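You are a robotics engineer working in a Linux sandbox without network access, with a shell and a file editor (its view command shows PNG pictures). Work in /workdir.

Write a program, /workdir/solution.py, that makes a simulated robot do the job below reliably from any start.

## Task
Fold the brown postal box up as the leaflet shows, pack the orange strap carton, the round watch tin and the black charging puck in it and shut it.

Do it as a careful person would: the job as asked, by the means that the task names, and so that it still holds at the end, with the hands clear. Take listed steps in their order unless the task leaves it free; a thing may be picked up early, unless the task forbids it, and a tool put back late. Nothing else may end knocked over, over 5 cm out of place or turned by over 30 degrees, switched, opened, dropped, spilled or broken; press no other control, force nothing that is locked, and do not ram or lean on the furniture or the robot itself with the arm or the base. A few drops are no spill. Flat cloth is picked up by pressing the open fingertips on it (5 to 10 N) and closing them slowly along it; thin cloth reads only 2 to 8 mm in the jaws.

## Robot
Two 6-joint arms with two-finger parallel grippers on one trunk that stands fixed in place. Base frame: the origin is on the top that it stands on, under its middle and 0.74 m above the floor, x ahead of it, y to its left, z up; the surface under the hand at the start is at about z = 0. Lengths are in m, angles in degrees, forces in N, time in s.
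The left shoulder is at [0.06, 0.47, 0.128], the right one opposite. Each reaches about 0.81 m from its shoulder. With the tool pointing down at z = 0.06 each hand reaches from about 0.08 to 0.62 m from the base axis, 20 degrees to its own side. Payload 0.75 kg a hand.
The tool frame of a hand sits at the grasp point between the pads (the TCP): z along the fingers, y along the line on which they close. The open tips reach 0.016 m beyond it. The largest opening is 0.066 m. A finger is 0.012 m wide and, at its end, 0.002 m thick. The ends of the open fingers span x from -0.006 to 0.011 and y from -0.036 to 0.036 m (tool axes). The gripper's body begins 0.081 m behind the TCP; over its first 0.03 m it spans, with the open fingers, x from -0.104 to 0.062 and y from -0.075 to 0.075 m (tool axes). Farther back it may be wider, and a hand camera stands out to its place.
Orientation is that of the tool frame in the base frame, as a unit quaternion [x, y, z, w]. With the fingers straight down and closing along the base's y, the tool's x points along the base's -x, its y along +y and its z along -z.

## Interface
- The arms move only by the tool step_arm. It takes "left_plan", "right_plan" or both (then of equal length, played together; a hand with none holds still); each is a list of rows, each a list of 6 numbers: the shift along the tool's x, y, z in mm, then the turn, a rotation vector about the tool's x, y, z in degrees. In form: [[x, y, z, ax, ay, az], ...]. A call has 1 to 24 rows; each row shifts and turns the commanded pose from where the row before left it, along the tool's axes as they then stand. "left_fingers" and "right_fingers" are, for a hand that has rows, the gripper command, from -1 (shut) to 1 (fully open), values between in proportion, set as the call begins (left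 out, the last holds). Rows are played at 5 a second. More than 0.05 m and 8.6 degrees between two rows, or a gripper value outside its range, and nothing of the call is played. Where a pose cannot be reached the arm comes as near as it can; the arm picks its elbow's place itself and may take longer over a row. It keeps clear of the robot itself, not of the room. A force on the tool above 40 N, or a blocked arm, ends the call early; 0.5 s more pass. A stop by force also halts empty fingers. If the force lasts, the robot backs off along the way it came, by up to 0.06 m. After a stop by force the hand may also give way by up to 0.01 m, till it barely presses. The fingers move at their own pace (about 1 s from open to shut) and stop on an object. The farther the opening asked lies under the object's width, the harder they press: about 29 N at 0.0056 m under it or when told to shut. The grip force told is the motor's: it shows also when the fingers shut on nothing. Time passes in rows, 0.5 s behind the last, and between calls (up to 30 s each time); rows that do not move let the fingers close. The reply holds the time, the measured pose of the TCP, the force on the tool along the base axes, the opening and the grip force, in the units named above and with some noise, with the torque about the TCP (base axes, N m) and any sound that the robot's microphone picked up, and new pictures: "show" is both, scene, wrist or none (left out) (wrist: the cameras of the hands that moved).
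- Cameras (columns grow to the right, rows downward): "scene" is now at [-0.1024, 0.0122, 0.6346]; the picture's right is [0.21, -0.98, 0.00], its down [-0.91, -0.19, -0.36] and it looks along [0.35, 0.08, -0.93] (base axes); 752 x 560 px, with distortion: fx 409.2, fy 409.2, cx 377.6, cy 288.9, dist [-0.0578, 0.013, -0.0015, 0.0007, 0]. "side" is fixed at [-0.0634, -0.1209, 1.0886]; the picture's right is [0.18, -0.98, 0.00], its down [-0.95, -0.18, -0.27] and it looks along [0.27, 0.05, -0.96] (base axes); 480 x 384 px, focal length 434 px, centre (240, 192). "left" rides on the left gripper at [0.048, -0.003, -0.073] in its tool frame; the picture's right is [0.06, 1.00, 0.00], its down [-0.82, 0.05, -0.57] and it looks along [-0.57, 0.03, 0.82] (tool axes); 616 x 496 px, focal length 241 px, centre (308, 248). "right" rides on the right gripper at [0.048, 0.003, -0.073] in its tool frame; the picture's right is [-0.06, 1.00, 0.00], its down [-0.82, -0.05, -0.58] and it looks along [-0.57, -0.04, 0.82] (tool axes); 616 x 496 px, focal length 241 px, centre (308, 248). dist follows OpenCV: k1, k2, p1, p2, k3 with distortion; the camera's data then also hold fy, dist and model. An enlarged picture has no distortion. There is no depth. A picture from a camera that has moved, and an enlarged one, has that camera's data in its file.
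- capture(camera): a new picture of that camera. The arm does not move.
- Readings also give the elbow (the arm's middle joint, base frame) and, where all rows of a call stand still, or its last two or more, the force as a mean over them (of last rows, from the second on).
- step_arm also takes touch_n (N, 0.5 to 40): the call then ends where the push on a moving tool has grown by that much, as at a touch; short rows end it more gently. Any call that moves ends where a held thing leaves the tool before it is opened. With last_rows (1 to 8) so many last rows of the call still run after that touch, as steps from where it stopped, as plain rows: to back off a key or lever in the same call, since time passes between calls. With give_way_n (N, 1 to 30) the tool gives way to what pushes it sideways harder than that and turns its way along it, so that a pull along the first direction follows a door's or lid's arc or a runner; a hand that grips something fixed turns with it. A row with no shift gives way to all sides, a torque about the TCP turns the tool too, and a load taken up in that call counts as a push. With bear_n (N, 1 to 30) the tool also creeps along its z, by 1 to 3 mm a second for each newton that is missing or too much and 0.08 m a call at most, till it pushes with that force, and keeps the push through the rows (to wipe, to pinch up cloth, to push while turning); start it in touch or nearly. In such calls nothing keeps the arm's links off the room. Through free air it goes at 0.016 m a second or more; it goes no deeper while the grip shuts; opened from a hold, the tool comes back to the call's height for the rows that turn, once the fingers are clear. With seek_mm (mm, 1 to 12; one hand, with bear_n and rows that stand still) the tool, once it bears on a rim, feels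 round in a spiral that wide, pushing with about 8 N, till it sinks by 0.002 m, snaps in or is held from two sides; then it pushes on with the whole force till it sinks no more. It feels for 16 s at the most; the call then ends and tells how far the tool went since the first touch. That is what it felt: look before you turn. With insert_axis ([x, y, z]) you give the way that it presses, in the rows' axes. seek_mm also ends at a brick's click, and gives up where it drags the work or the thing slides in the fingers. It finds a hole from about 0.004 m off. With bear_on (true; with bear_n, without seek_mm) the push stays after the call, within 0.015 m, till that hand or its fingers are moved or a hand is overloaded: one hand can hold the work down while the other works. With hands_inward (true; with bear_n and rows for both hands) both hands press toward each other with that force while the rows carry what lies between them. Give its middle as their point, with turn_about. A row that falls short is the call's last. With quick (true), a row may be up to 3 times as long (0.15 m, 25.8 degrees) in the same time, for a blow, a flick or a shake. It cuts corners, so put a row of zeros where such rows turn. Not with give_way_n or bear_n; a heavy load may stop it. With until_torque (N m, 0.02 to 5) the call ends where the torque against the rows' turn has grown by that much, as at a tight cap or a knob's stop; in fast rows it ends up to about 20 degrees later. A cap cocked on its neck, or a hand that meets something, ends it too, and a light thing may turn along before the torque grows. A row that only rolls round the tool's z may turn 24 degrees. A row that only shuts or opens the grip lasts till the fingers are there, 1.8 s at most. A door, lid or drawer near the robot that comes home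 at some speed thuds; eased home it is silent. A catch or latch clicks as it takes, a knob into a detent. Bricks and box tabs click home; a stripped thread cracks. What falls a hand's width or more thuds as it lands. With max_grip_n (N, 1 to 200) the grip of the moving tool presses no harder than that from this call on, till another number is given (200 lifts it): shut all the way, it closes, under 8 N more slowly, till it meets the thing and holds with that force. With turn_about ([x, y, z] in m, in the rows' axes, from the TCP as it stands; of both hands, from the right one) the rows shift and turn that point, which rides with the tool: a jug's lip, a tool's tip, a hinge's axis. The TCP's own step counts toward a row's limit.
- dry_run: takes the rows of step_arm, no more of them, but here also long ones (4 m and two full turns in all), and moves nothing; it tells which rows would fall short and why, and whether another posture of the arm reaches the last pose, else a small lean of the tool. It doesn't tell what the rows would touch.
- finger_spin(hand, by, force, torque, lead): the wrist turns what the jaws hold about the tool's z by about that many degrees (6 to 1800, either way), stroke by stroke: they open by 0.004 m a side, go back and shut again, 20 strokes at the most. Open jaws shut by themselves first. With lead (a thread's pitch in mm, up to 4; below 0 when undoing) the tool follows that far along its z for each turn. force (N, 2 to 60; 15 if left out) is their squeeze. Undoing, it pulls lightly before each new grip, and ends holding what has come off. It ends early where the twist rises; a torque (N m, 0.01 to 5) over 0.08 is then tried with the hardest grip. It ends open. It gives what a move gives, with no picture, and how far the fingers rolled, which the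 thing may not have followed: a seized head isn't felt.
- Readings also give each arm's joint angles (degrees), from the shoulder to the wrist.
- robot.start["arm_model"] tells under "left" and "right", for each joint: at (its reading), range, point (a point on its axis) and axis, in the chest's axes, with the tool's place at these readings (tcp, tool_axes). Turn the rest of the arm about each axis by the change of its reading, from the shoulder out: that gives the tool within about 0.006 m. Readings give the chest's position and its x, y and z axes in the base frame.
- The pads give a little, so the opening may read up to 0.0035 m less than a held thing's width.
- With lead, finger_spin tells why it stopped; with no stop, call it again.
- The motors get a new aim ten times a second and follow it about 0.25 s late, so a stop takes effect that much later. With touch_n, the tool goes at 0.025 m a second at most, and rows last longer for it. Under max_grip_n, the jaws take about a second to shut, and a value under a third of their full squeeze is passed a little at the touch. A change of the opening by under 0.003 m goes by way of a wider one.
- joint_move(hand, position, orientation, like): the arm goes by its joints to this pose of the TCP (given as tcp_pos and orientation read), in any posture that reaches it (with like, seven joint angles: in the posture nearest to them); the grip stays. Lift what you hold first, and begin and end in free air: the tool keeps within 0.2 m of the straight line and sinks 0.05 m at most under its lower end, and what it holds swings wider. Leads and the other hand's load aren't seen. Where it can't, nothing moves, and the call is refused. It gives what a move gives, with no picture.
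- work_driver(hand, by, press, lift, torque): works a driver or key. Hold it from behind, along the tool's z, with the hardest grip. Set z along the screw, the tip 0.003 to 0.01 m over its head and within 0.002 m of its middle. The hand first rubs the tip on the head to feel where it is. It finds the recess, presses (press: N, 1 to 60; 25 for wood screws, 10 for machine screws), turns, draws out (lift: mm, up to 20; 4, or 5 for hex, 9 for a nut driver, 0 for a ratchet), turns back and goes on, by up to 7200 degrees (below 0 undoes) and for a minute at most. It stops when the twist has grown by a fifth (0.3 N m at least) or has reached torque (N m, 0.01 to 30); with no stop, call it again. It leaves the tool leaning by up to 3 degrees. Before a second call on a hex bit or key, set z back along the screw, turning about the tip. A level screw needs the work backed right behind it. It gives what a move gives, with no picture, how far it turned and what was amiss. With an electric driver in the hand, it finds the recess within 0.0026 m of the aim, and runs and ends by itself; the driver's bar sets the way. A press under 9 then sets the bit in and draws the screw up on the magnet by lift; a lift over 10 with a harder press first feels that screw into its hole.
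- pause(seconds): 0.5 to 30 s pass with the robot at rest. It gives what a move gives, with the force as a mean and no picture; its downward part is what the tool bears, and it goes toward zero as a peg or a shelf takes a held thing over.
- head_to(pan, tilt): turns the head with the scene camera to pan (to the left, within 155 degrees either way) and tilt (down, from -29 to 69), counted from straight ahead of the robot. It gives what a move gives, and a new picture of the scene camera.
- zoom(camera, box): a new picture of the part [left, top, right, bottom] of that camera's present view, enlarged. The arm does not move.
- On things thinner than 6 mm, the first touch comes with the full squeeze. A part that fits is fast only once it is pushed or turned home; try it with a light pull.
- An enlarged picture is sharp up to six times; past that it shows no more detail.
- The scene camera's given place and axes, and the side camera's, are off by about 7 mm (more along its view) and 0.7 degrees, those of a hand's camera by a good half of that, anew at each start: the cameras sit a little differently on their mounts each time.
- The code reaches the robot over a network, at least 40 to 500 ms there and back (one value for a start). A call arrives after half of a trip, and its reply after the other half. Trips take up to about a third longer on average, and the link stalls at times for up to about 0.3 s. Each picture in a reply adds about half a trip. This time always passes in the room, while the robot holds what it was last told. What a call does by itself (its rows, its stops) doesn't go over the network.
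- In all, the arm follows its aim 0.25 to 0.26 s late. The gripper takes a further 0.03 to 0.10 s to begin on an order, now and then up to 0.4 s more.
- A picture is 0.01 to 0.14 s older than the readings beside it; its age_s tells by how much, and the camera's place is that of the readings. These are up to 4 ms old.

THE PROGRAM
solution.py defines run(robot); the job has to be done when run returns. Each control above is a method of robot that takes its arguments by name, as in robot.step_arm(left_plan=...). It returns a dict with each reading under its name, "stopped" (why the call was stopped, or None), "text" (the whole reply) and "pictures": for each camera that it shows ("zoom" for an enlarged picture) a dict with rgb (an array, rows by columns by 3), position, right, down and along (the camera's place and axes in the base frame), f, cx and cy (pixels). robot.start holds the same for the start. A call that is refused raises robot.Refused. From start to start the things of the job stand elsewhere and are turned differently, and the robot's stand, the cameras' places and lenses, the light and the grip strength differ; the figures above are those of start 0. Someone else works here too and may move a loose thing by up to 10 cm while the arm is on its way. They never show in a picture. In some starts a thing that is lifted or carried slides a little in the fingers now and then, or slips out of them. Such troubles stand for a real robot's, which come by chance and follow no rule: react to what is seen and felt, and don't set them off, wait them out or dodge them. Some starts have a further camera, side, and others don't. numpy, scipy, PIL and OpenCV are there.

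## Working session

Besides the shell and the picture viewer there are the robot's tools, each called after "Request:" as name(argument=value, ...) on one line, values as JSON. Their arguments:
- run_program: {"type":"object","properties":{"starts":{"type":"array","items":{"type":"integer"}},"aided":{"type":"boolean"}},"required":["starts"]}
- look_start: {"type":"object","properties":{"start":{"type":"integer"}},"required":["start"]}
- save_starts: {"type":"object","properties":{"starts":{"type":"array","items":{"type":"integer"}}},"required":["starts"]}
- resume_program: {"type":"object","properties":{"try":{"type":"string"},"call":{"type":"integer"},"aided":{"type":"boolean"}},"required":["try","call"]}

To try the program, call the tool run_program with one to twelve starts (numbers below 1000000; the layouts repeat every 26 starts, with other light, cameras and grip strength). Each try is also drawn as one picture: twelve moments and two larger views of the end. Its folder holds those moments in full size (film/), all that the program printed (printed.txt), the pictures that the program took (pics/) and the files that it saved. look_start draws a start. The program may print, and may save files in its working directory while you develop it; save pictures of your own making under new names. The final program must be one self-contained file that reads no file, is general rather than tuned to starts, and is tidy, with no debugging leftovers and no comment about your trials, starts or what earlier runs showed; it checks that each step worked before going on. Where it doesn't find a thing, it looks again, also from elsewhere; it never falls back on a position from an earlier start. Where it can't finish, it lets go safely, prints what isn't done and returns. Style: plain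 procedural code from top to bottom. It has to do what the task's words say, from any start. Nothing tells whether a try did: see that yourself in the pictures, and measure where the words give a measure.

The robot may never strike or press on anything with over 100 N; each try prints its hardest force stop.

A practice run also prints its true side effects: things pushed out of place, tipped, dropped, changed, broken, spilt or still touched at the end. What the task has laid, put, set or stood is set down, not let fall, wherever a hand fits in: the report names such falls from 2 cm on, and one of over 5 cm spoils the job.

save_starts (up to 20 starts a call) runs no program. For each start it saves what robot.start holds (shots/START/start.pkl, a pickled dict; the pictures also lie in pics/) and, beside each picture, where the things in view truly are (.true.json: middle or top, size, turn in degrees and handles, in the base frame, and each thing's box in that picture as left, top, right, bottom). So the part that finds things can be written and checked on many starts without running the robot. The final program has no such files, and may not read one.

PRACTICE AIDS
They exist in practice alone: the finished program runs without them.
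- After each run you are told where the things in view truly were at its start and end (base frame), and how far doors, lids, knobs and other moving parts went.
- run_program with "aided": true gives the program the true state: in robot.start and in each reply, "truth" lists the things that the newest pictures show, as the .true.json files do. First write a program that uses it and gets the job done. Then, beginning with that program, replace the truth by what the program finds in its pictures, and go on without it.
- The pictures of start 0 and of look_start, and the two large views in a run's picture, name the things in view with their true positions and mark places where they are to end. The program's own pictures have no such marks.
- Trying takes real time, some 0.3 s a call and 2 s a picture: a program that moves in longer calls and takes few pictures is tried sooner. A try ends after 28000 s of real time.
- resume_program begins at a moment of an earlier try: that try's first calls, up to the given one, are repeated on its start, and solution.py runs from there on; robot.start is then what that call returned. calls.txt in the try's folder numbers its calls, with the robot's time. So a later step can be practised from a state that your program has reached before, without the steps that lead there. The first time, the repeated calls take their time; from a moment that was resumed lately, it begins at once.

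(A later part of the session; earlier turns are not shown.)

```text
truly, parts that move: brown postal box left front ear turns from 90 (shut) to 0 (open) degrees: -0 at the start, -6.6 to 147.6 on the way, 89.6 at the end; brown postal box front wall turns from 90 (shut) to 0 (open) degrees: -0 at the start, -0.2 to 91 on the way, 89.4 at the end; brown postal box wall top turns from 90 (shut) to 0 (open) degrees: -0 at the start, -0.3 to 103.8 on the way, 92 at the end; brown postal box inner wall turns from 90 (shut) to 0 (open) degrees: 0 at the start, -0.7 to 108.7 on the way, 87.2 at the end; brown postal box left side turns from 90 (shut) to 0 (open) degrees: 0 at the start, 0 to 139.1 on the way, 89.7 at the end; brown postal box right front ear turns from 90 (shut) to 0 (open) degrees: -0 at the start, -4.6 to 147.8 on the way, 89.6 at the end; brown postal box left back ear turns from 90 (shut) to 0 (open) degrees: 0 at the start, -6.7 to 146.4 on the way, 89.4 at the end; brown postal box back wall turns from 90 (shut) to 0 (open) degrees: -0 at the start, -1.9 to 90.5 on the way, 87.5 at the end
The box is folded, packed and shut.

start 106: the program ran to its end; ended at 1193 s after 515 calls; force stops 0; side effects: none; picture: runs/066_start106/film.png
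truly, at the start (base frame, m): brown postal box middle [0.17, 0.017, 0.002], turned -178.0 degrees; orange strap carton middle [0.225, 0.329, 0.013], turned 174.0 degrees; brown postal box inside top [0.17, 0.015, 0.003], turned -178.0 degrees; round watch tin middle [0.214, 0.254, 0.014], turned 171.0 degrees; black charging puck middle [0.235, 0.4, 0.013], turned 171.0 degrees; goods tray middle [0.225, 0.329, 0.006], turned 171.0 degrees; brown postal box lid flap middle [0.181, -0.255, 0.002], turned to 0.0 degrees (shut 90.0, open 0.0); brown postal box left lid wing middle [0.278, -0.168, 0.002], turned to 0.0 degrees (shut 90.0, open 0.0); brown postal box inner wall middle [0.164, 0.167, 0.002], turned to 0.0 degrees (shut 90.0, open 0.0); brown postal box left front ear middle [0.276, 0.119, 0.002], turned to -0.0 degrees (shut 90.0, open 0.0); brown postal box lid middle [0.177, -0.169, 0.002], turned to 0.0 degrees (shut 90.0, open 0.0); postal box leaflet middle [0.415, -0.057, 0.133], turned -84.0 degrees; brown postal box wall top middle [0.165, 0.14, 0.002], turned to -0.0 degrees (shut 90.0, open 0.0)
truly, at the end (base frame, m): brown postal box middle [0.163, 0.013, 0.002], turned -179.0 degrees; orange strap carton middle [0.158, 0.01, 0.012], turned 92.0 degrees; brown postal box inside top [0.163, 0.012, 0.003], turned -179.0 degrees; round watch tin middle [0.205, 0.008, 0.013], turned -132.0 degrees; black charging puck middle [0.118, 0.006, 0.012], turned -132.0 degrees; goods tray middle [0.225, 0.329, 0.006], turned 171.0 degrees; brown postal box wall top middle [0.162, 0.082, 0.05], turned to 87.5 degrees (shut 90.0, open 0.0); brown postal box left front ear middle [0.22, 0.083, 0.026], turned to 89.6 degrees (shut 90.0, open 0.0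); brown postal box front wall middle [0.162, 0.085, 0.026], turned to 89.4 degrees (shut 90.0, open 0.0); brown postal box inner wall middle [0.162, 0.078, 0.026], turned to 91.6 degrees (shut 90.0, open 0.0); brown postal box lid flap middle [0.162, 0.074, 0.027], turned to 87.0 degrees (shut 90.0, open 0.0); brown postal box right front ear middle [0.105, 0.081, 0.026], turned to 89.6 degrees (shut 90.0, open 0.0); brown postal box left back ear middle [0.224, -0.054, 0.026], turned to 89.5 degrees (shut 90.0, open 0.0); brown postal box back wall middle [0.164, -0.059, 0.026], turned to 88.5 degrees (shut 90.0, open 0.0); postal box leaflet middle [0.425, -0.058, 0.133], turned -85.0 degrees; brown postal box right back ear middle [0.104, -0.056, 0.026], turned to 89.5 degrees (shut 90.0, open 0.0)
truly, parts that move: brown postal box lid flap turns from 90 (shut) to 0 (open) degrees: 0 at the start, -45.9 to 119 on the way, 87 at the end; brown postal box left lid wing turns from 90 (shut) to 0 (open) degrees: 0 at the start, 0 to 152.4 on the way, 90.4 at the end; brown postal box inner wall turns from 90 (shut) to 0 (open) degrees: 0 at the start, 0 to 110.4 on the way, 91.6 at the end; brown postal box left front ear turns from 90 (shut) to 0 (open) degrees: -0 at the start, -6 to 147.6 on the way, 89.6 at the end; brown postal box lid turns from 90 (shut) to 0 (open) degrees: 0 at the start, -10.8 to 92.9 on the way, 92.9 at the end; brown postal box wall top turns from 90 (shut) to 0 (open) degrees: -0 at the start, -0.3 to 98.8 on the way, 87.5 at the end; brown postal box right lid wing turns from 90 (shut) to 0 (open) degrees: 0 at the start, -0.2 to 149.6 on the way, 88.7 at the end; brown postal box front wall turns from 90 (shut) to 0 (open) degrees: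 -0 at the start, -0.2 to 90.5 on the way, 89.4 at the end
The box is folded, packed and shut.

start 107: the program ran to its end; ended at 1158 s after 487 calls; force stops 0; side effects: none; picture: runs/066_start107/film.png
truly, at the start (base frame, m): brown postal box middle [0.176, -0.099, 0.002], turned -176.0 degrees; orange strap carton middle [0.183, 0.29, 0.013], turned -73.0 degrees; brown postal box inside top [0.176, -0.101, 0.003], turned -176.0 degrees; round watch tin middle [0.257, 0.308, 0.014], turned -76.0 degrees; black charging puck middle [0.113, 0.273, 0.013], turned -76.0 degrees; brown postal box left lid wing middle [0.289, -0.28, 0.002], turned to 0.0 degrees (shut 90.0, open 0.0); brown postal box lid flap middle [0.196, -0.37, 0.002], turned to 0.0 degrees (shut 90.0, open 0.0); brown postal box lid middle [0.189, -0.285, 0.002], turned to 0.0 degrees (shut 90.0, open 0.0); goods tray middle [0.183, 0.29, 0.006], turned -76.0 degrees; brown postal box left back ear middle [0.293, -0.186, 0.002], turned to 0.0 degrees (shut 90.0, open 0.0); postal box leaflet middle [0.416, -0.119, 0.133], turned -92.0 degrees; brown postal box back wall middle [0.183, -0.194, 0.002], turned to -0.0 degrees (shut 90.0, open 0.0); brown postal box right lid wing middle [0.09, -0.295, 0.002], turned to 0.0 degrees (shut 90.0, open 0.0); brown postal box left side middle [0.286, -0.091, 0.002], turned to 0.0 degrees (shut 90.0, open 0.0)
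truly, at the end (base frame, m): brown postal box middle [0.15, 0.014, 0.002], turned -179.0 degrees; orange strap carton middle [0.144, 0.013, 0.012], turned -89.0 degrees; brown postal box inside top [0.151, 0.013, 0.003], turned -179.0 degrees; round watch tin middle [0.192, 0.01, 0.013], turned -21.0 degrees; black charging puck middle [0.103, 0.008, 0.012], turned -20.0 degrees; goods tray middle [0.183, 0.29, 0.006], turned -76.0 degrees; brown postal box wall top middle [0.15, 0.083, 0.049], turned to 92.6 degrees (shut 90.0, open 0.0); postal box leaflet middle [0.427, -0.108, 0.133], turned -90.0 degrees; brown postal box left front ear middle [0.207, 0.083, 0.026], turned to 89.6 degrees (shut 90.0, open 0.0); brown postal box front wall middle [0.15, 0.086, 0.026], turned to 89.4 degrees (shut 90.0, open 0.0); brown postal box inner wall middle [0.15, 0.079, 0.026], turned to 86.6 degrees (shut 90.0, open 0.0); brown postal box lid flap middle [0.15, 0.075, 0.025], turned to 85.1 degrees (shut 90.0, open 0.0); brown postal box right front ear middle [0.093, 0.082, 0.025], turned to 89.6 degrees (shut 90.0, open 0.0); brown postal box left back ear middle [0.211, -0.054, 0.026], turned to 89.4 degrees (shut 90.0, open 0.0); brown postal box back wall middle [0.151, -0.058, 0.026], turned to 87.5 degrees (shut 90.0, open 0.0); brown postal box right back ear middle [0.092, -0.055, 0.025], turned to 89.4 degrees (shut 90.0, open 0.0)
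truly, parts that move: brown postal box left lid wing turns from 90 (shut) to 0 (open) degrees: 0 at the start, 0 to 152.2 on the way, 90.1 at the end; brown postal box lid flap turns from 90 (shut) to 0 (open) degrees: 0 at the start, -45.6 to 119.1 on the way, 85.1 at the end; brown postal box lid turns from 90 (shut) to 0 (open) degrees: 0 at the start, -7.3 to 94.6 on the way, 94.6 at the end; brown postal box left back ear turns from 90 (shut) to 0 (open) degrees: 0 at the start, -6.3 to 147.2 on the way, 89.4 at the end; brown postal box back wall turns from 90 (shut) to 0 (open) degrees: -0 at the start, -1.4 to 90.6 on the way, 87.5 at the end; brown postal box right lid wing turns from 90 (shut) to 0 (open) degrees: 0 at the start, 0 to 151.4 on the way, 89.7 at the end; brown postal box left side turns from 90 (shut) to 0 (open) degrees: 0 at the start, 0 to 138.9 on the way, 89.5 at the end; brown postal box right back ear turns from 90 (shut) to 0 (open) degrees: 0 at the start, -6.3 to 147.3 on the way, 89.4 at the end
Packing the strap carton again: the strap carton has been moved
The box is folded, packed and shut.

start 108: the program ran to its end; ended at 1109 s after 516 calls; force stops 0; side effects: none; picture: runs/066_start108/film.png
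truly, at the start (base frame, m): brown postal box middle [0.179, -0.023, 0.002], turned 172.0 degrees; orange strap carton middle [0.317, 0.341, 0.013], turned -1.0 degrees; brown postal box inside top [0.179, -0.024, 0.003], turned 172.0 degrees; round watch tin middle [0.323, 0.417, 0.014], turned -4.0 degrees; black charging puck middle [0.313, 0.269, 0.013], turned -4.0 degrees; goods tray middle [0.317, 0.341, 0.006], turned -4.0 degrees; brown postal box left lid wing middle [0.253, -0.224, 0.002], turned to 0.0 degrees (shut 90.0, open 0.0); brown postal box lid flap middle [0.143, -0.293, 0.002], turned to 0.0 degrees (shut 90.0, open 0.0); postal box leaflet middle [0.437, -0.087, 0.133], turned -93.0 degrees; brown postal box lid middle [0.154, -0.207, 0.002], turned to 0.0 degrees (shut 90.0, open 0.0); brown postal box left back ear middle [0.276, -0.132, 0.002], turned to 0.0 degrees (shut 90.0, open 0.0); brown postal box inner wall middle [0.199, 0.126, 0.002], turned to 0.0 degrees (shut 90.0, open 0.0)
truly, at the end (base frame, m): brown postal box middle [0.158, 0.015, 0.002], turned 180.0 degrees; orange strap carton middle [0.151, 0.018, 0.012], turned -90.0 degrees; brown postal box inside top [0.158, 0.013, 0.003], turned 180.0 degrees; round watch tin middle [0.2, 0.01, 0.013], turned 51.0 degrees; black charging puck middle [0.111, 0.01, 0.012], turned 52.0 degrees; goods tray middle [0.317, 0.341, 0.006], turned -4.0 degrees; brown postal box wall top middle [0.158, 0.084, 0.05], turned to 90.8 degrees (shut 90.0, open 0.0); brown postal box left front ear middle [0.216, 0.083, 0.026], turned to 89.6 degrees (shut 90.0, open 0.0); brown postal box front wall middle [0.158, 0.087, 0.026], turned to 89.4 degrees (shut 90.0, open 0.0); brown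 postal box inner wall middle [0.158, 0.08, 0.026], turned to 88.4 degrees (shut 90.0, open 0.0); brown postal box lid flap middle [0.158, 0.075, 0.03], turned to 87.1 degrees (shut 90.0, open 0.0); brown postal box right front ear middle [0.101, 0.084, 0.026], turned to 89.6 degrees (shut 90.0, open 0.0); postal box leaflet middle [0.437, -0.087, 0.133], turned -93.0 degrees; brown postal box left back ear middle [0.218, -0.054, 0.026], turned to 89.4 degrees (shut 90.0, open 0.0); brown postal box back wall middle [0.158, -0.058, 0.026], turned to 87.3 degrees (shut 90.0, open 0.0); brown postal box right back ear middle [0.098, -0.053, 0.026], turned to 89.4 degrees (shut 90.0, open 0.0)
truly, parts that move: brown postal box left lid wing turns from 90 (shut) to 0 (open) degrees: 0 at the start, 0 to 151.5 on the way, 89.6 at the end; brown postal box lid flap turns from 90 (shut) to 0 (open) degrees: 0 at the start, -44.9 to 117.8 on the way, 87.1 at the end; brown postal box lid turns from 90 (shut) to 0 (open) degrees: 0 at the start, -13.7 to 92.5 on the way, 92.5 at the end; brown postal box left back ear turns from 90 (shut) to 0 (open) degrees: 0 at the start, -6.1 to 147.1 on the way, 89.4 at the end; brown postal box inner wall turns from 90 (shut) to 0 (open) degrees: 0 at the start, -0.2 to 107.8 on the way, 88.4 at the end; brown postal box right lid wing turns from 90 (shut) to 0 (open) degrees: 0 at the start, 0 to 147.9 on the way, 87.8 at the end; brown postal box back wall turns from 90 (shut) to 0 (open) degrees: -0 at the start, -2.8 to 90.5 on the way, 87.3 at the end; brown postal box wall top turns from 90 (shut) to 0 (open) degrees: -0 at the start, -0.3 to 92.8 on the way, 90.8 at the end
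The box is folded, packed and shut.

start 109: the program ran to its end; ended at 1280 s after 498 calls; force stops 0; side effects: none; picture: runs/066_start109/film.png
truly, at the start (base frame, m): brown postal box middle [0.157, -0.07, 0.002], turned -170.0 degrees; orange strap carton middle [0.264, 0.309, 0.013], turned -156.0 degrees; brown postal box inside top [0.158, -0.071, 0.003], turned -170.0 degrees; round watch tin middle [0.291, 0.238, 0.014], turned -159.0 degrees; black charging puck middle [0.238, 0.376, 0.013], turned -159.0 degrees; brown postal box left front ear middle [0.25, 0.045, 0.002], turned to -0.0 degrees (shut 90.0, open 0.0); brown postal box left side middle [0.267, -0.051, 0.002], turned to 0.0 degrees (shut 90.0, open 0.0); postal box leaflet middle [0.442, -0.114, 0.133], turned -75.0 degrees; brown postal box front wall middle [0.141, 0.025, 0.002], turned to -0.0 degrees (shut 90.0, open 0.0); brown postal box wall top middle [0.137, 0.052, 0.002], turned to -0.0 degrees (shut 90.0, open 0.0); brown postal box left back ear middle [0.282, -0.145, 0.002], turned to 0.0 degrees (shut 90.0, open 0.0); brown postal box inner wall middle [0.132, 0.078, 0.002], turned to 0.0 degrees (shut 90.0, open 0.0); brown postal box back wall middle [0.174, -0.164, 0.002], turned to -0.0 degrees (shut 90.0, open 0.0); goods tray middle [0.264, 0.309, 0.006], turned -159.0 degrees; brown postal box left lid wing middle [0.288, -0.239, 0.002], turned to 0.0 degrees (shut 90.0, open 0.0); brown postal box right front ear middle [0.032, 0.008, 0.002], turned to -0.0 degrees (shut 90.0, open 0.0)
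truly, at the end (base frame, m): brown postal box middle [0.159, 0.019, 0.002], turned 179.0 degrees; orange strap carton middle [0.154, 0.02, 0.012], turned 90.0 degrees; brown postal box inside top [0.159, 0.017, 0.003], turned 179.0 degrees; round watch tin middle [0.2, 0.015, 0.013], turned -103.0 degrees; black charging puck middle [0.111, 0.013, 0.012], turned -104.0 degrees; goods tray middle [0.264, 0.309, 0.006], turned -159.0 degrees; brown postal box wall top middle [0.16, 0.087, 0.05], turned to 89.5 degrees (shut 90.0, open 0.0); brown postal box left front ear middle [0.217, 0.087, 0.026], turned to 89.6 degrees (shut 90.0, open 0.0); brown postal box front wall middle [0.16, 0.091, 0.026], turned to 89.4 degrees (shut 90.0, open 0.0); brown postal box inner wall middle [0.16, 0.083, 0.026], turned to 89.6 degrees (shut 90.0, open 0.0); postal box leaflet middle [0.455, -0.112, 0.133], turned -78.0 degrees; brown postal box lid flap middle [0.16, 0.079, 0.024], turned to 84.6 degrees (shut 90.0, open 0.0); brown postal box right front ear middle [0.103, 0.088, 0.026], turned to 89.6 degrees (shut 90.0, open 0.0); brown postal box left back ear middle [0.218, -0.05, 0.026], turned to 89.4 degrees (shut 90.0, open 0.0); brown postal box back wall middle [0.159, -0.054, 0.026], turned to 87.5 degrees (shut 90.0, open 0.0); brown postal box right back ear middle [0.099, -0.049, 0.025], turned to 89.4 degrees (shut 90.0, open 0.0)
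truly, parts that move: brown postal box left front ear turns from 90 (shut) to 0 (open) degrees: -0 at the start, -6.7 to 147 on the way, 89.6 at the end; brown postal box left side turns from 90 (shut) to 0 (open) degrees: 0 at the start, 0 to 139.4 on the way, 89.7 at the end; brown postal box front wall turns from 90 (shut) to 0 (open) degrees: -0 at the start, -0.2 to 91.2 on the way, 89.4 at the end; brown postal box wall top turns from 90 (shut) to 0 (open) degrees: -0 at the start, -0.3 to 96.4 on the way, 89.5 at the end; brown postal box left back ear turns from 90 (shut) to 0 (open) degrees: 0 at the start, -6.8 to 147.2 on the way, 89.4 at the end; brown postal box inner wall turns from 90 (shut) to 0 (open) degrees: 0 at the start, -0.3 to 108.2 on the way, 89.6 at the end; brown postal box back wall turns from 90 (shut) to 0 (open) degrees: -0 at the start, -2.8 to 90.6 on the way, 87.5 at the end; brown postal box left lid wing turns from 90 (shut) to 0 (open) degrees: 0 at the start, 0 to 153.8 on the way, 91.2 at the end
The box is folded, packed and shut.

start 110: the program ran to its end; ended at 1087 s after 488 calls; force stops 0; side effects: none; picture: runs/066_start110/film.png
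truly, at the start (base frame, m): brown postal box middle [0.168, 0.054, 0.002], turned 2.0 degrees; orange strap carton middle [0.158, -0.253, 0.013], turned -116.0 degrees; brown postal box inside top [0.168, 0.056, 0.003], turned 2.0 degrees; round watch tin middle [0.224, -0.29, 0.014], turned -119.0 degrees; black charging puck middle [0.095, -0.218, 0.013], turned -119.0 degrees; brown postal box right front ear middle [0.282, -0.039, 0.002], turned to -0.0 degrees (shut 90.0, open 0.0); brown postal box right side middle [0.278, 0.058, 0.002], turned to 0.0 degrees (shut 90.0, open 0.0); brown postal box front wall middle [0.171, -0.042, 0.002], turned to -0.0 degrees (shut 90.0, open 0.0); brown postal box wall top middle [0.172, -0.069, 0.002], turned to -0.0 degrees (shut 90.0, open 0.0); brown postal box inner wall middle [0.174, -0.096, 0.002], turned to 0.0 degrees (shut 90.0, open 0.0); brown postal box right back ear middle [0.274, 0.154, 0.002], turned to 0.0 degrees (shut 90.0, open 0.0); brown postal box back wall middle [0.164, 0.15, 0.002], turned to -0.0 degrees (shut 90.0, open 0.0); brown postal box left front ear middle [0.061, -0.048, 0.002], turned to -0.0 degrees (shut 90.0, open 0.0); brown postal box left side middle [0.057, 0.05, 0.002], turned to 0.0 degrees (shut 90.0, open 0.0); brown postal box right lid wing middle [0.26, 0.247, 0.002], turned to 0.0 degrees (shut 90.0, open 0.0); goods tray middle [0.158, -0.253, 0.006], turned -119.0 degrees
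truly, at the end (base frame, m): brown postal box middle [0.155, -0.014, 0.002], turned 0.0 degrees; orange strap carton middle [0.15, -0.016, 0.012], turned -90.0 degrees; brown postal box inside top [0.155, -0.012, 0.003], turned 0.0 degrees; round watch tin middle [0.197, -0.009, 0.013], turned -154.0 degrees; black charging puck middle [0.108, -0.007, 0.012], turned -153.0 degrees; goods tray middle [0.158, -0.253, 0.006], turned -119.0 degrees; brown postal box wall top middle [0.156, -0.082, 0.05], turned to 85.5 degrees (shut 90.0, open 0.0); brown postal box right front ear middle [0.213, -0.082, 0.026], turned to 89.6 degrees (shut 90.0, open 0.0); brown postal box front wall middle [0.156, -0.085, 0.026], turned to 89.4 degrees (shut 90.0, open 0.0); brown postal box inner wall middle [0.156, -0.078, 0.026], turned to 93.6 degrees (shut 90.0, open 0.0); brown postal box lid flap middle [0.156, -0.074, 0.029], turned to 86.6 degrees (shut 90.0, open 0.0); brown postal box left front ear middle [0.098, -0.082, 0.026], turned to 89.6 degrees (shut 90.0, open 0.0); brown postal box right back ear middle [0.215, 0.055, 0.026], turned to 89.4 degrees (shut 90.0, open 0.0); brown postal box back wall middle [0.155, 0.059, 0.026], turned to 87.5 degrees (shut 90.0, open 0.0); brown postal box left back ear middle [0.095, 0.055, 0.026], turned to 89.4 degrees (shut 90.0, open 0.0); brown postal box right side middle [0.242, -0.013, 0.026], turned to 89.3 degrees (shut 90.0, open 0.0)
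truly, parts that move: brown postal box right front ear turns from 90 (shut) to 0 (open) degrees: -0 at the start, -5.7 to 146.7 on the way, 89.6 at the end; brown postal box right side turns from 90 (shut) to 0 (open) degrees: 0 at the start, 0 to 138.6 on the way, 89.3 at the end; brown postal box front wall turns from 90 (shut) to 0 (open) degrees: -0 at the start, -0.2 to 90.5 on the way, 89.4 at the end; brown postal box wall top turns from 90 (shut) to 0 (open) degrees: -0 at the start, -0.2 to 91.8 on the way, 85.5 at the end; brown postal box inner wall turns from 90 (shut) to 0 (open) degrees: 0 at the start, -0.3 to 108 on the way, 93.6 at the end; brown postal box right back ear turns from 90 (shut) to 0 (open) degrees: 0 at the start, -5.9 to 146.3 on the way, 89.4 at the end; brown postal box back wall turns from 90 (shut) to 0 (open) degrees: -0 at the start, -3.1 to 90.5 on the way, 87.5 at the end; brown postal box left front ear turns from 90 (shut) to 0 (open) degrees: -0 at the start, -4.5 to 147.1 on the way, 89.6 at the end
The box is folded, packed and shut.

start 111: the program ran to its end; ended at 1235 s after 510 calls; force stops 0; side effects: none; picture: runs/066_start111/film.png
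truly, at the start (base frame, m): brown postal box middle [0.182, -0.056, 0.002], turned 172.0 degrees; orange strap carton middle [0.235, 0.269, 0.013], turned -170.0 degrees; brown postal box inside top [0.182, -0.058, 0.003], turned 172.0 degrees; round watch tin middle [0.244, 0.194, 0.014], turned -173.0 degrees; black charging puck middle [0.226, 0.341, 0.013], turned -173.0 degrees; brown postal box left front ear middle [0.304, 0.026, 0.002], turned to -0.0 degrees (shut 90.0, open 0.0); brown postal box left side middle [0.292, -0.071, 0.002], turned to 0.0 degrees (shut 90.0, open 0.0); brown postal box front wall middle [0.195, 0.039, 0.002], turned to -0.0 degrees (shut 90.0, open 0.0); brown postal box wall top middle [0.198, 0.066, 0.002], turned to -0.0 degrees (shut 90.0, open 0.0); brown postal box inner wall middle [0.202, 0.093, 0.002], turned to 0.0 degrees (shut 90.0, open 0.0); postal box leaflet middle [0.442, -0.121, 0.133], turned -84.0 degrees; brown postal box left back ear middle [0.279, -0.165, 0.002], turned to 0.0 degrees (shut 90.0, open 0.0); brown postal box back wall middle [0.169, -0.151, 0.002], turned to -0.0 degrees (shut 90.0, open 0.0); brown postal box right front ear middle [0.085, 0.055, 0.002], turned to -0.0 degrees (shut 90.0, open 0.0); brown postal box right side middle [0.072, -0.042, 0.002], turned to 0.0 degrees (shut 90.0, open 0.0); goods tray middle [0.235, 0.269, 0.006], turned -173.0 degrees
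truly, at the end (base frame, m): brown postal box middle [0.152, 0.017, 0.002], turned 180.0 degrees; orange strap carton middle [0.147, 0.016, 0.012], turned 90.0 degrees; brown postal box inside top [0.152, 0.016, 0.003], turned 180.0 degrees; round watch tin middle [0.193, 0.011, 0.013], turned -118.0 degrees; black charging puck middle [0.105, 0.01, 0.012], turned -121.0 degrees; goods tray middle [0.235, 0.269, 0.006], turned -173.0 degrees; postal box leaflet middle [0.442, -0.121, 0.133], turned -84.0 degrees; brown postal box wall top middle [0.152, 0.086, 0.05], turned to 86.1 degrees (shut 90.0, open 0.0); brown postal box left front ear middle [0.21, 0.086, 0.026], turned to 89.6 degrees (shut 90.0, open 0.0); brown postal box front wall middle [0.152, 0.089, 0.026], turned to 89.4 degrees (shut 90.0, open 0.0); brown postal box inner wall middle [0.152, 0.082, 0.026], turned to 93.1 degrees (shut 90.0, open 0.0); brown postal box lid flap middle [0.152, 0.078, 0.032], turned to 87.8 degrees (shut 90.0, open 0.0); brown postal box right front ear middle [0.095, 0.086, 0.026], turned to 89.6 degrees (shut 90.0, open 0.0); brown postal box left back ear middle [0.212, -0.051, 0.026], turned to 89.4 degrees (shut 90.0, open 0.0); brown postal box back wall middle [0.152, -0.055, 0.026], turned to 87.3 degrees (shut 90.0, open 0.0); brown postal box right back ear middle [0.093, -0.051, 0.026], turned to 89.4 degrees (shut 90.0, open 0.0)
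truly, parts that move: brown postal box left front ear turns from 90 (shut) to 0 (open) degrees: -0 at the start, -5.3 to 147.3 on the way, 89.6 at the end; brown postal box left side turns from 90 (shut) to 0 (open) degrees: 0 at the start, 0 to 138.4 on the way, 89.1 at the end; brown postal box front wall turns from 90 (shut) to 0 (open) degrees: -0 at the start, -0.2 to 90 on the way, 89.4 at the end; brown postal box wall top turns from 90 (shut) to 0 (open) degrees: -0 at the start, -0.2 to 90.1 on the way, 86.1 at the end; brown postal box inner wall turns from 90 (shut) to 0 (open) degrees: 0 at the start, -0.3 to 110 on the way, 93.1 at the end; brown postal box left back ear turns from 90 (shut) to 0 (open) degrees: 0 at the start, -5.5 to 147.8 on the way, 89.4 at the end; brown postal box back wall turns from 90 (shut) to 0 (open) degrees: -0 at the start, -0.9 to 90.6 on the way, 87.3 at the end; brown postal box right front ear turns from 90 (shut) to 0 (open) degrees: -0 at the start, -4.2 to 148.4 on the way, 89.6 at the end
The box is folded, packed and shut.
```

View /workdir/runs/066_start111/film.png

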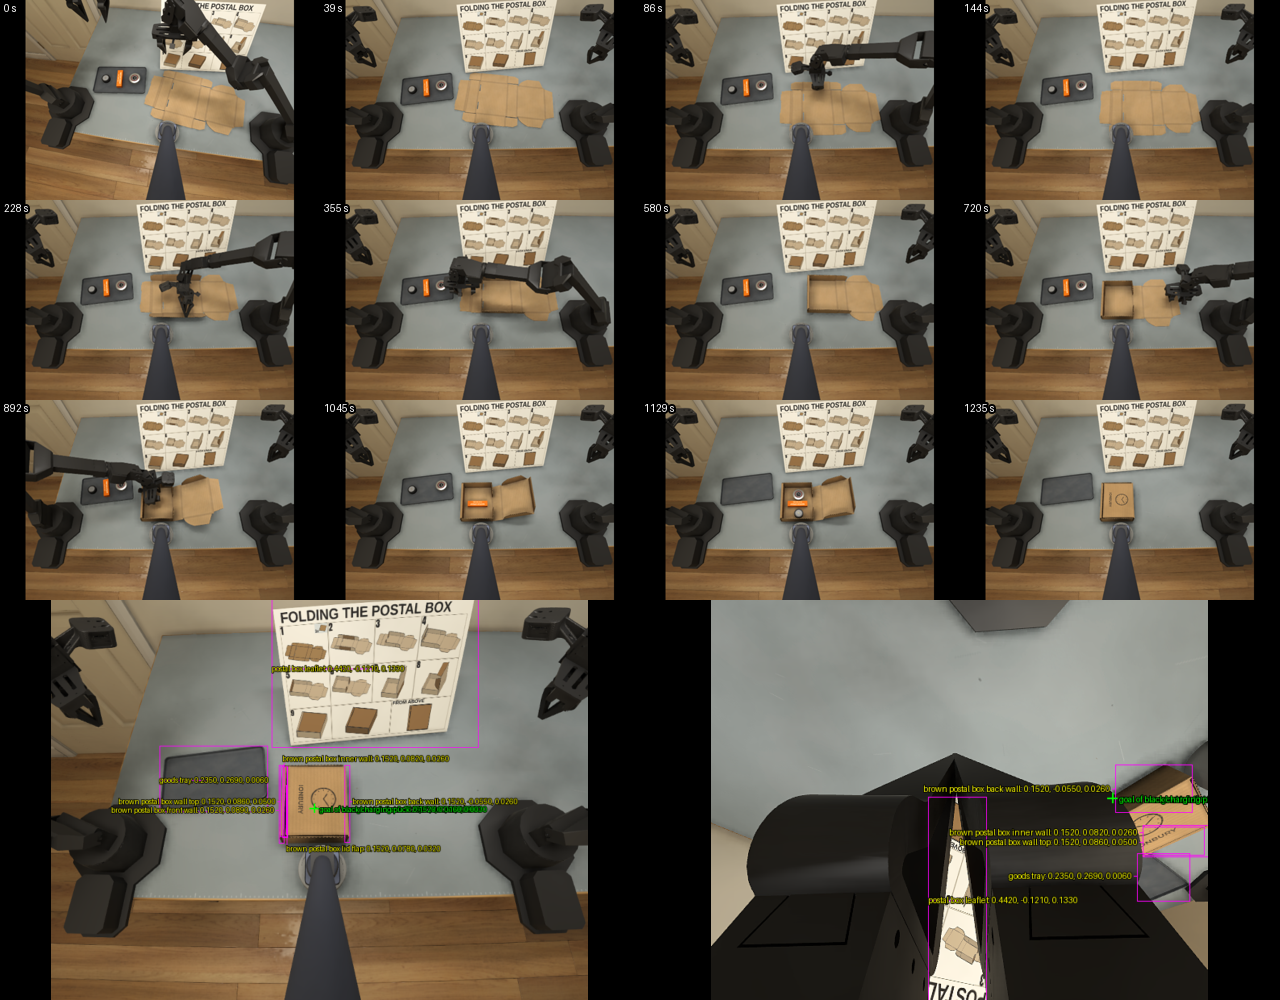

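View /workdir/runs/066_start110/film.png

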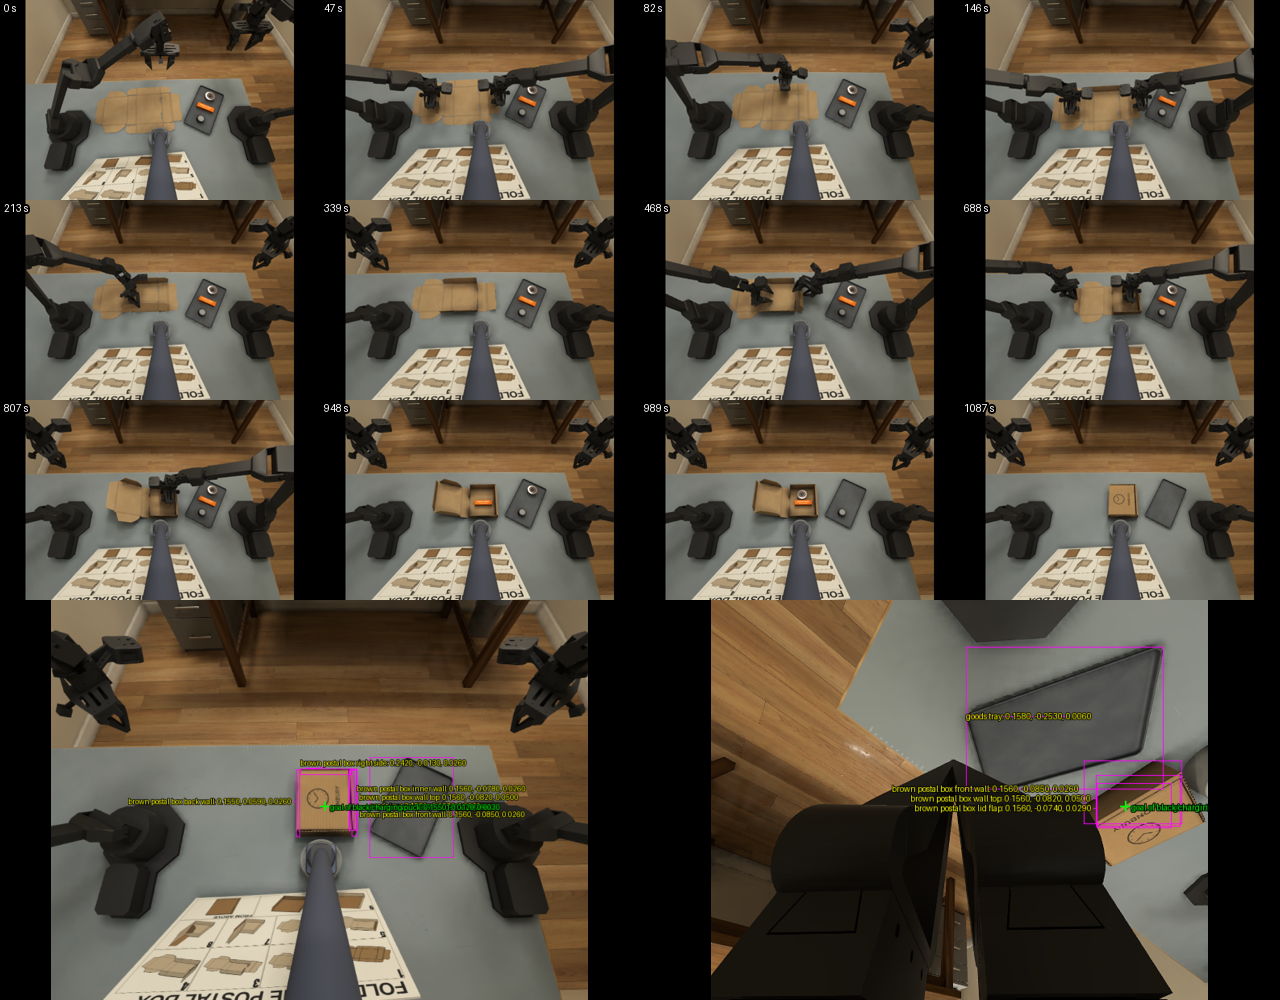

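```bash
cd /workdir; ls runs/066_start111 runs/066_start111/film; cat runs/066_start1*/printed.txt; cmp solution.py bak/solution_final_1.py && echo same
```

```text
runs/066_start111:
calls.txt
film
film.png
pics
printed.txt
solution.py

runs/066_start111/film:
00_0s.png
01_39s.png
02_86s.png
03_144s.png
04_228s.png
05_355s.png
06_580s.png
07_720s.png
08_892s.png
09_1045s.png
10_1129s.png
11_1235s.png
The box is folded, packed and shut.
The box is folded, packed and shut.
Packing the strap carton again: the strap carton has been moved
The box is folded, packed and shut.
The box is folded, packed and shut.
The box is folded, packed and shut.
The box is folded, packed and shut.
The box is folded, packed and shut.
Packing the strap carton again: the strap carton has been moved
The box is folded, packed and shut.
The box is folded, packed and shut.
The box is folded, packed and shut.
The box is folded, packed and shut.
The box is folded, packed and shut.
same
```

Request:
run_program(starts=[112,113,114,115,116,117,118,119,120,121,122,123], aided=false)

```text
start 112: the program ran to its end; ended at 1115 s after 488 calls; force stops 0; side effects: none; picture: runs/067_start112/film.png
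truly, at the start (base frame, m): brown postal box middle [0.214, -0.1, 0.002], turned -165.0 degrees; orange strap carton middle [0.236, 0.317, 0.013], turned -174.0 degrees; brown postal box inside top [0.214, -0.101, 0.003], turned -165.0 degrees; round watch tin middle [0.24, 0.241, 0.014], turned -177.0 degrees; black charging puck middle [0.232, 0.389, 0.013], turned -177.0 degrees; brown postal box lid flap middle [0.285, -0.362, 0.002], turned to 0.0 degrees (shut 90.0, open 0.0); brown postal box left lid wing middle [0.36, -0.256, 0.002], turned to 0.0 degrees (shut 90.0, open 0.0); brown postal box lid middle [0.263, -0.28, 0.002], turned to 0.0 degrees (shut 90.0, open 0.0); brown postal box right lid wing middle [0.167, -0.309, 0.002], turned to 0.0 degrees (shut 90.0, open 0.0); brown postal box left back ear middle [0.345, -0.163, 0.002], turned to 0.0 degrees (shut 90.0, open 0.0); goods tray middle [0.236, 0.317, 0.006], turned -177.0 degrees; brown postal box back wall middle [0.239, -0.192, 0.002], turned to -0.0 degrees (shut 90.0, open 0.0); brown postal box right back ear middle [0.132, -0.221, 0.002], turned to 0.0 degrees (shut 90.0, open 0.0)
truly, at the end (base frame, m): brown postal box middle [0.153, 0.012, 0.002], turned -180.0 degrees; orange strap carton middle [0.146, 0.01, 0.012], turned 91.0 degrees; brown postal box inside top [0.153, 0.01, 0.003], turned -180.0 degrees; round watch tin middle [0.193, 0.007, 0.013], turned -122.0 degrees; black charging puck middle [0.104, 0.006, 0.012], turned -121.0 degrees; goods tray middle [0.236, 0.317, 0.006], turned -177.0 degrees; brown postal box wall top middle [0.152, 0.08, 0.05], turned to 87.0 degrees (shut 90.0, open 0.0); brown postal box left front ear middle [0.21, 0.081, 0.026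], turned to 89.6 degrees (shut 90.0, open 0.0); brown postal box front wall middle [0.152, 0.084, 0.026], turned to 89.4 degrees (shut 90.0, open 0.0); brown postal box inner wall middle [0.152, 0.077, 0.026], turned to 92.1 degrees (shut 90.0, open 0.0); brown postal box lid flap middle [0.152, 0.072, 0.031], turned to 87.4 degrees (shut 90.0, open 0.0); brown postal box right front ear middle [0.095, 0.08, 0.026], turned to 89.6 degrees (shut 90.0, open 0.0); brown postal box left back ear middle [0.213, -0.056, 0.026], turned to 89.4 degrees (shut 90.0, open 0.0); brown postal box back wall middle [0.153, -0.061, 0.026], turned to 87.3 degrees (shut 90.0, open 0.0); brown postal box right back ear middle [0.094, -0.057, 0.026], turned to 89.4 degrees (shut 90.0, open 0.0); brown postal box left side middle [0.24, 0.012, 0.026], turned to 89.4 degrees (shut 90.0, open 0.0)
truly, parts that move: brown postal box lid flap turns from 90 (shut) to 0 (open) degrees: 0 at the start, -45.2 to 118.6 on the way, 87.4 at the end; brown postal box left lid wing turns from 90 (shut) to 0 (open) degrees: 0 at the start, 0 to 151.2 on the way, 89.6 at the end; brown postal box lid turns from 90 (shut) to 0 (open) degrees: 0 at the start, -9.3 to 92.1 on the way, 92.1 at the end; brown postal box right lid wing turns from 90 (shut) to 0 (open) degrees: 0 at the start, 0 to 150.1 on the way, 88.9 at the end; brown postal box left back ear turns from 90 (shut) to 0 (open) degrees: 0 at the start, -5.1 to 147.2 on the way, 89.4 at the end; brown postal box back wall turns from 90 (shut) to 0 (open) degrees: -0 at the start, -1.3 to 90.6 on the way, 87.3 at the end; brown postal box right back ear turns from 90 (shut) to 0 (open) degrees: 0 at the start, -4.7 to 147.7 on the way, 89.4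 at the end; brown postal box right side turns from 90 (shut) to 0 (open) degrees: 0 at the start, 0 to 137.8 on the way, 89.9 at the end
Packing the watch tin again: the watch tin has been moved
The box is folded, packed and shut.

start 113: the program ran to its end; ended at 1177 s after 550 calls; force stops 0; side effects: none; picture: runs/067_start113/film.png
truly, at the start (base frame, m): brown postal box middle [0.167, -0.087, 0.002], turned -170.0 degrees; orange strap carton middle [0.207, 0.292, 0.013], turned 88.0 degrees; brown postal box inside top [0.168, -0.089, 0.003], turned -170.0 degrees; round watch tin middle [0.131, 0.299, 0.014], turned 85.0 degrees; black charging puck middle [0.279, 0.286, 0.013], turned 85.0 degrees; brown postal box left front ear middle [0.26, 0.028, 0.002], turned to -0.0 degrees (shut 90.0, open 0.0); brown postal box left side middle [0.276, -0.068, 0.002], turned to 0.0 degrees (shut 90.0, open 0.0); postal box leaflet middle [0.479, -0.045, 0.133], turned -74.0 degrees; brown postal box front wall middle [0.151, 0.007, 0.002], turned to -0.0 degrees (shut 90.0, open 0.0); brown postal box wall top middle [0.146, 0.034, 0.002], turned to -0.0 degrees (shut 90.0, open 0.0); brown postal box inner wall middle [0.142, 0.061, 0.002], turned to 0.0 degrees (shut 90.0, open 0.0); brown postal box left back ear middle [0.292, -0.162, 0.002], turned to 0.0 degrees (shut 90.0, open 0.0); brown postal box back wall middle [0.184, -0.181, 0.002], turned to -0.0 degrees (shut 90.0, open 0.0); brown postal box right front ear middle [0.042, -0.01, 0.002], turned to -0.0 degrees (shut 90.0, open 0.0); brown postal box right side middle [0.058, -0.106, 0.002], turned to 0.0 degrees (shut 90.0, open 0.0); brown postal box left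 lid wing middle [0.298, -0.256, 0.002], turned to 0.0 degrees (shut 90.0, open 0.0)
truly, at the end (base frame, m): brown postal box middle [0.151, 0.017, 0.002], turned 180.0 degrees; orange strap carton middle [0.146, 0.016, 0.012], turned 90.0 degrees; brown postal box inside top [0.151, 0.015, 0.003], turned 180.0 degrees; round watch tin middle [0.193, 0.011, 0.013], turned 141.0 degrees; black charging puck middle [0.105, 0.011, 0.012], turned 139.0 degrees; goods tray middle [0.207, 0.292, 0.006], turned 85.0 degrees; brown postal box wall top middle [0.151, 0.085, 0.05], turned to 87.7 degrees (shut 90.0, open 0.0); brown postal box left front ear middle [0.208, 0.085, 0.026], turned to 89.6 degrees (shut 90.0, open 0.0); brown postal box front wall middle [0.151, 0.089, 0.026], turned to 89.4 degrees (shut 90.0, open 0.0); brown postal box inner wall middle [0.151, 0.082, 0.026], turned to 91.4 degrees (shut 90.0, open 0.0); brown postal box lid flap middle [0.151, 0.077, 0.029], turned to 86.6 degrees (shut 90.0, open 0.0); brown postal box right front ear middle [0.094, 0.086, 0.025], turned to 89.6 degrees (shut 90.0, open 0.0); brown postal box left back ear middle [0.21, -0.052, 0.025], turned to 89.4 degrees (shut 90.0, open 0.0); brown postal box back wall middle [0.151, -0.056, 0.026], turned to 87.4 degrees (shut 90.0, open 0.0); brown postal box right back ear middle [0.091, -0.051, 0.025], turned to 89.4 degrees (shut 90.0, open 0.0); brown postal box left side middle [0.237, 0.017, 0.026], turned to 90.1 degrees (shut 90.0, open 0.0)
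truly, parts that move: brown postal box left front ear turns from 90 (shut) to 0 (open) degrees: -0 at the start, -5.7 to 147.9 on the way, 89.6 at the end; brown postal box left side turns from 90 (shut) to 0 (open) degrees: 0 at the start, 0 to 138.6 on the way, 90.1 at the end; brown postal box front wall turns from 90 (shut) to 0 (open) degrees: -0 at the start, -0.2 to 91.2 on the way, 89.4 at the end; brown postal box wall top turns from 90 (shut) to 0 (open) degrees: -0 at the start, -0.3 to 97.3 on the way, 87.7 at the end; brown postal box inner wall turns from 90 (shut) to 0 (open) degrees: 0 at the start, -0.3 to 109.2 on the way, 91.4 at the end; brown postal box left back ear turns from 90 (shut) to 0 (open) degrees: 0 at the start, -5.9 to 147.2 on the way, 89.4 at the end; brown postal box back wall turns from 90 (shut) to 0 (open) degrees: -0 at the start, -0.9 to 90.5 on the way, 87.4 at the end; brown postal box right front ear turns from 90 (shut) to 0 (open) degrees: -0 at the start, -4.8 to 148 on the way, 89.6 at the end
The box is folded, packed and shut.

start 114: the program ran to its end; ended at 902 s after 373 calls; force stops 0; side effects: none; picture: runs/067_start114/film.png
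truly, at the start (base frame, m): brown postal box middle [0.17, -0.081, 0.002], turned 174.0 degrees; orange strap carton middle [0.146, 0.276, 0.013], turned -53.0 degrees; brown postal box inside top [0.17, -0.082, 0.003], turned 174.0 degrees; round watch tin middle [0.209, 0.318, 0.014], turned -56.0 degrees; black charging puck middle [0.086, 0.235, 0.013], turned -56.0 degrees; brown postal box left lid wing middle [0.251, -0.279, 0.002], turned to 0.0 degrees (shut 90.0, open 0.0); brown postal box lid flap middle [0.143, -0.352, 0.002], turned to 0.0 degrees (shut 90.0, open 0.0); brown postal box left back ear middle [0.27, -0.186, 0.002], turned to 0.0 degrees (shut 90.0, open 0.0); brown postal box lid middle [0.152, -0.266, 0.002], turned to 0.0 degrees (shut 90.0, open 0.0); goods tray middle [0.146, 0.276, 0.006], turned -56.0 degrees; postal box leaflet middle [0.408, -0.066, 0.133], turned -90.0 degrees; brown postal box back wall middle [0.161, -0.176, 0.002], turned to -0.0 degrees (shut 90.0, open 0.0); brown postal box left side middle [0.28, -0.092, 0.002], turned to 0.0 degrees (shut 90.0, open 0.0); brown postal box right lid wing middle [0.052, -0.259, 0.002], turned to 0.0 degrees (shut 90.0, open 0.0)
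truly, at the end (base frame, m): brown postal box middle [0.334, -0.081, 0.002], turned 177.0 degrees; orange strap carton middle [0.146, 0.276, 0.013], turned -53.0 degrees; brown postal box inside top [0.334, -0.083, 0.003], turned 177.0 degrees; round watch tin middle [0.209, 0.318, 0.014], turned -56.0 degrees; black charging puck middle [0.086, 0.235, 0.013], turned -56.0 degrees; brown postal box lid flap middle [0.323, -0.346, 0.05], turned to -14.9 degrees (shut 90.0, open 0.0); brown postal box right lid wing middle [0.227, -0.26, 0.037], turned to 12.8 degrees (shut 90.0, open 0.0); brown postal box lid middle [0.326, -0.263, 0.032], turned to -0.1 degrees (shut 90.0, open 0.0); goods tray middle [0.146, 0.276, 0.006], turned -56.0 degrees; brown postal box left lid wing middle [0.408, -0.265, 0.05], turned to 90.4 degrees (shut 90.0, open 0.0); brown postal box right back ear middle [0.272, -0.149, 0.026], turned to 85.3 degrees (shut 90.0, open 0.0); brown postal box back wall middle [0.33, -0.176, 0.008], turned to 15.4 degrees (shut 90.0, open 0.0); brown postal box left back ear middle [0.391, -0.154, 0.026], turned to 84.9 degrees (shut 90.0, open 0.0); brown postal box right side middle [0.248, -0.077, 0.026], turned to 89.5 degrees (shut 90.0, open 0.0); brown postal box left side middle [0.421, -0.085, 0.026], turned to 89.0 degrees (shut 90.0, open 0.0); brown postal box wall top middle [0.337, -0.012, 0.05], turned to 80.9 degrees (shut 90.0, open 0.0)
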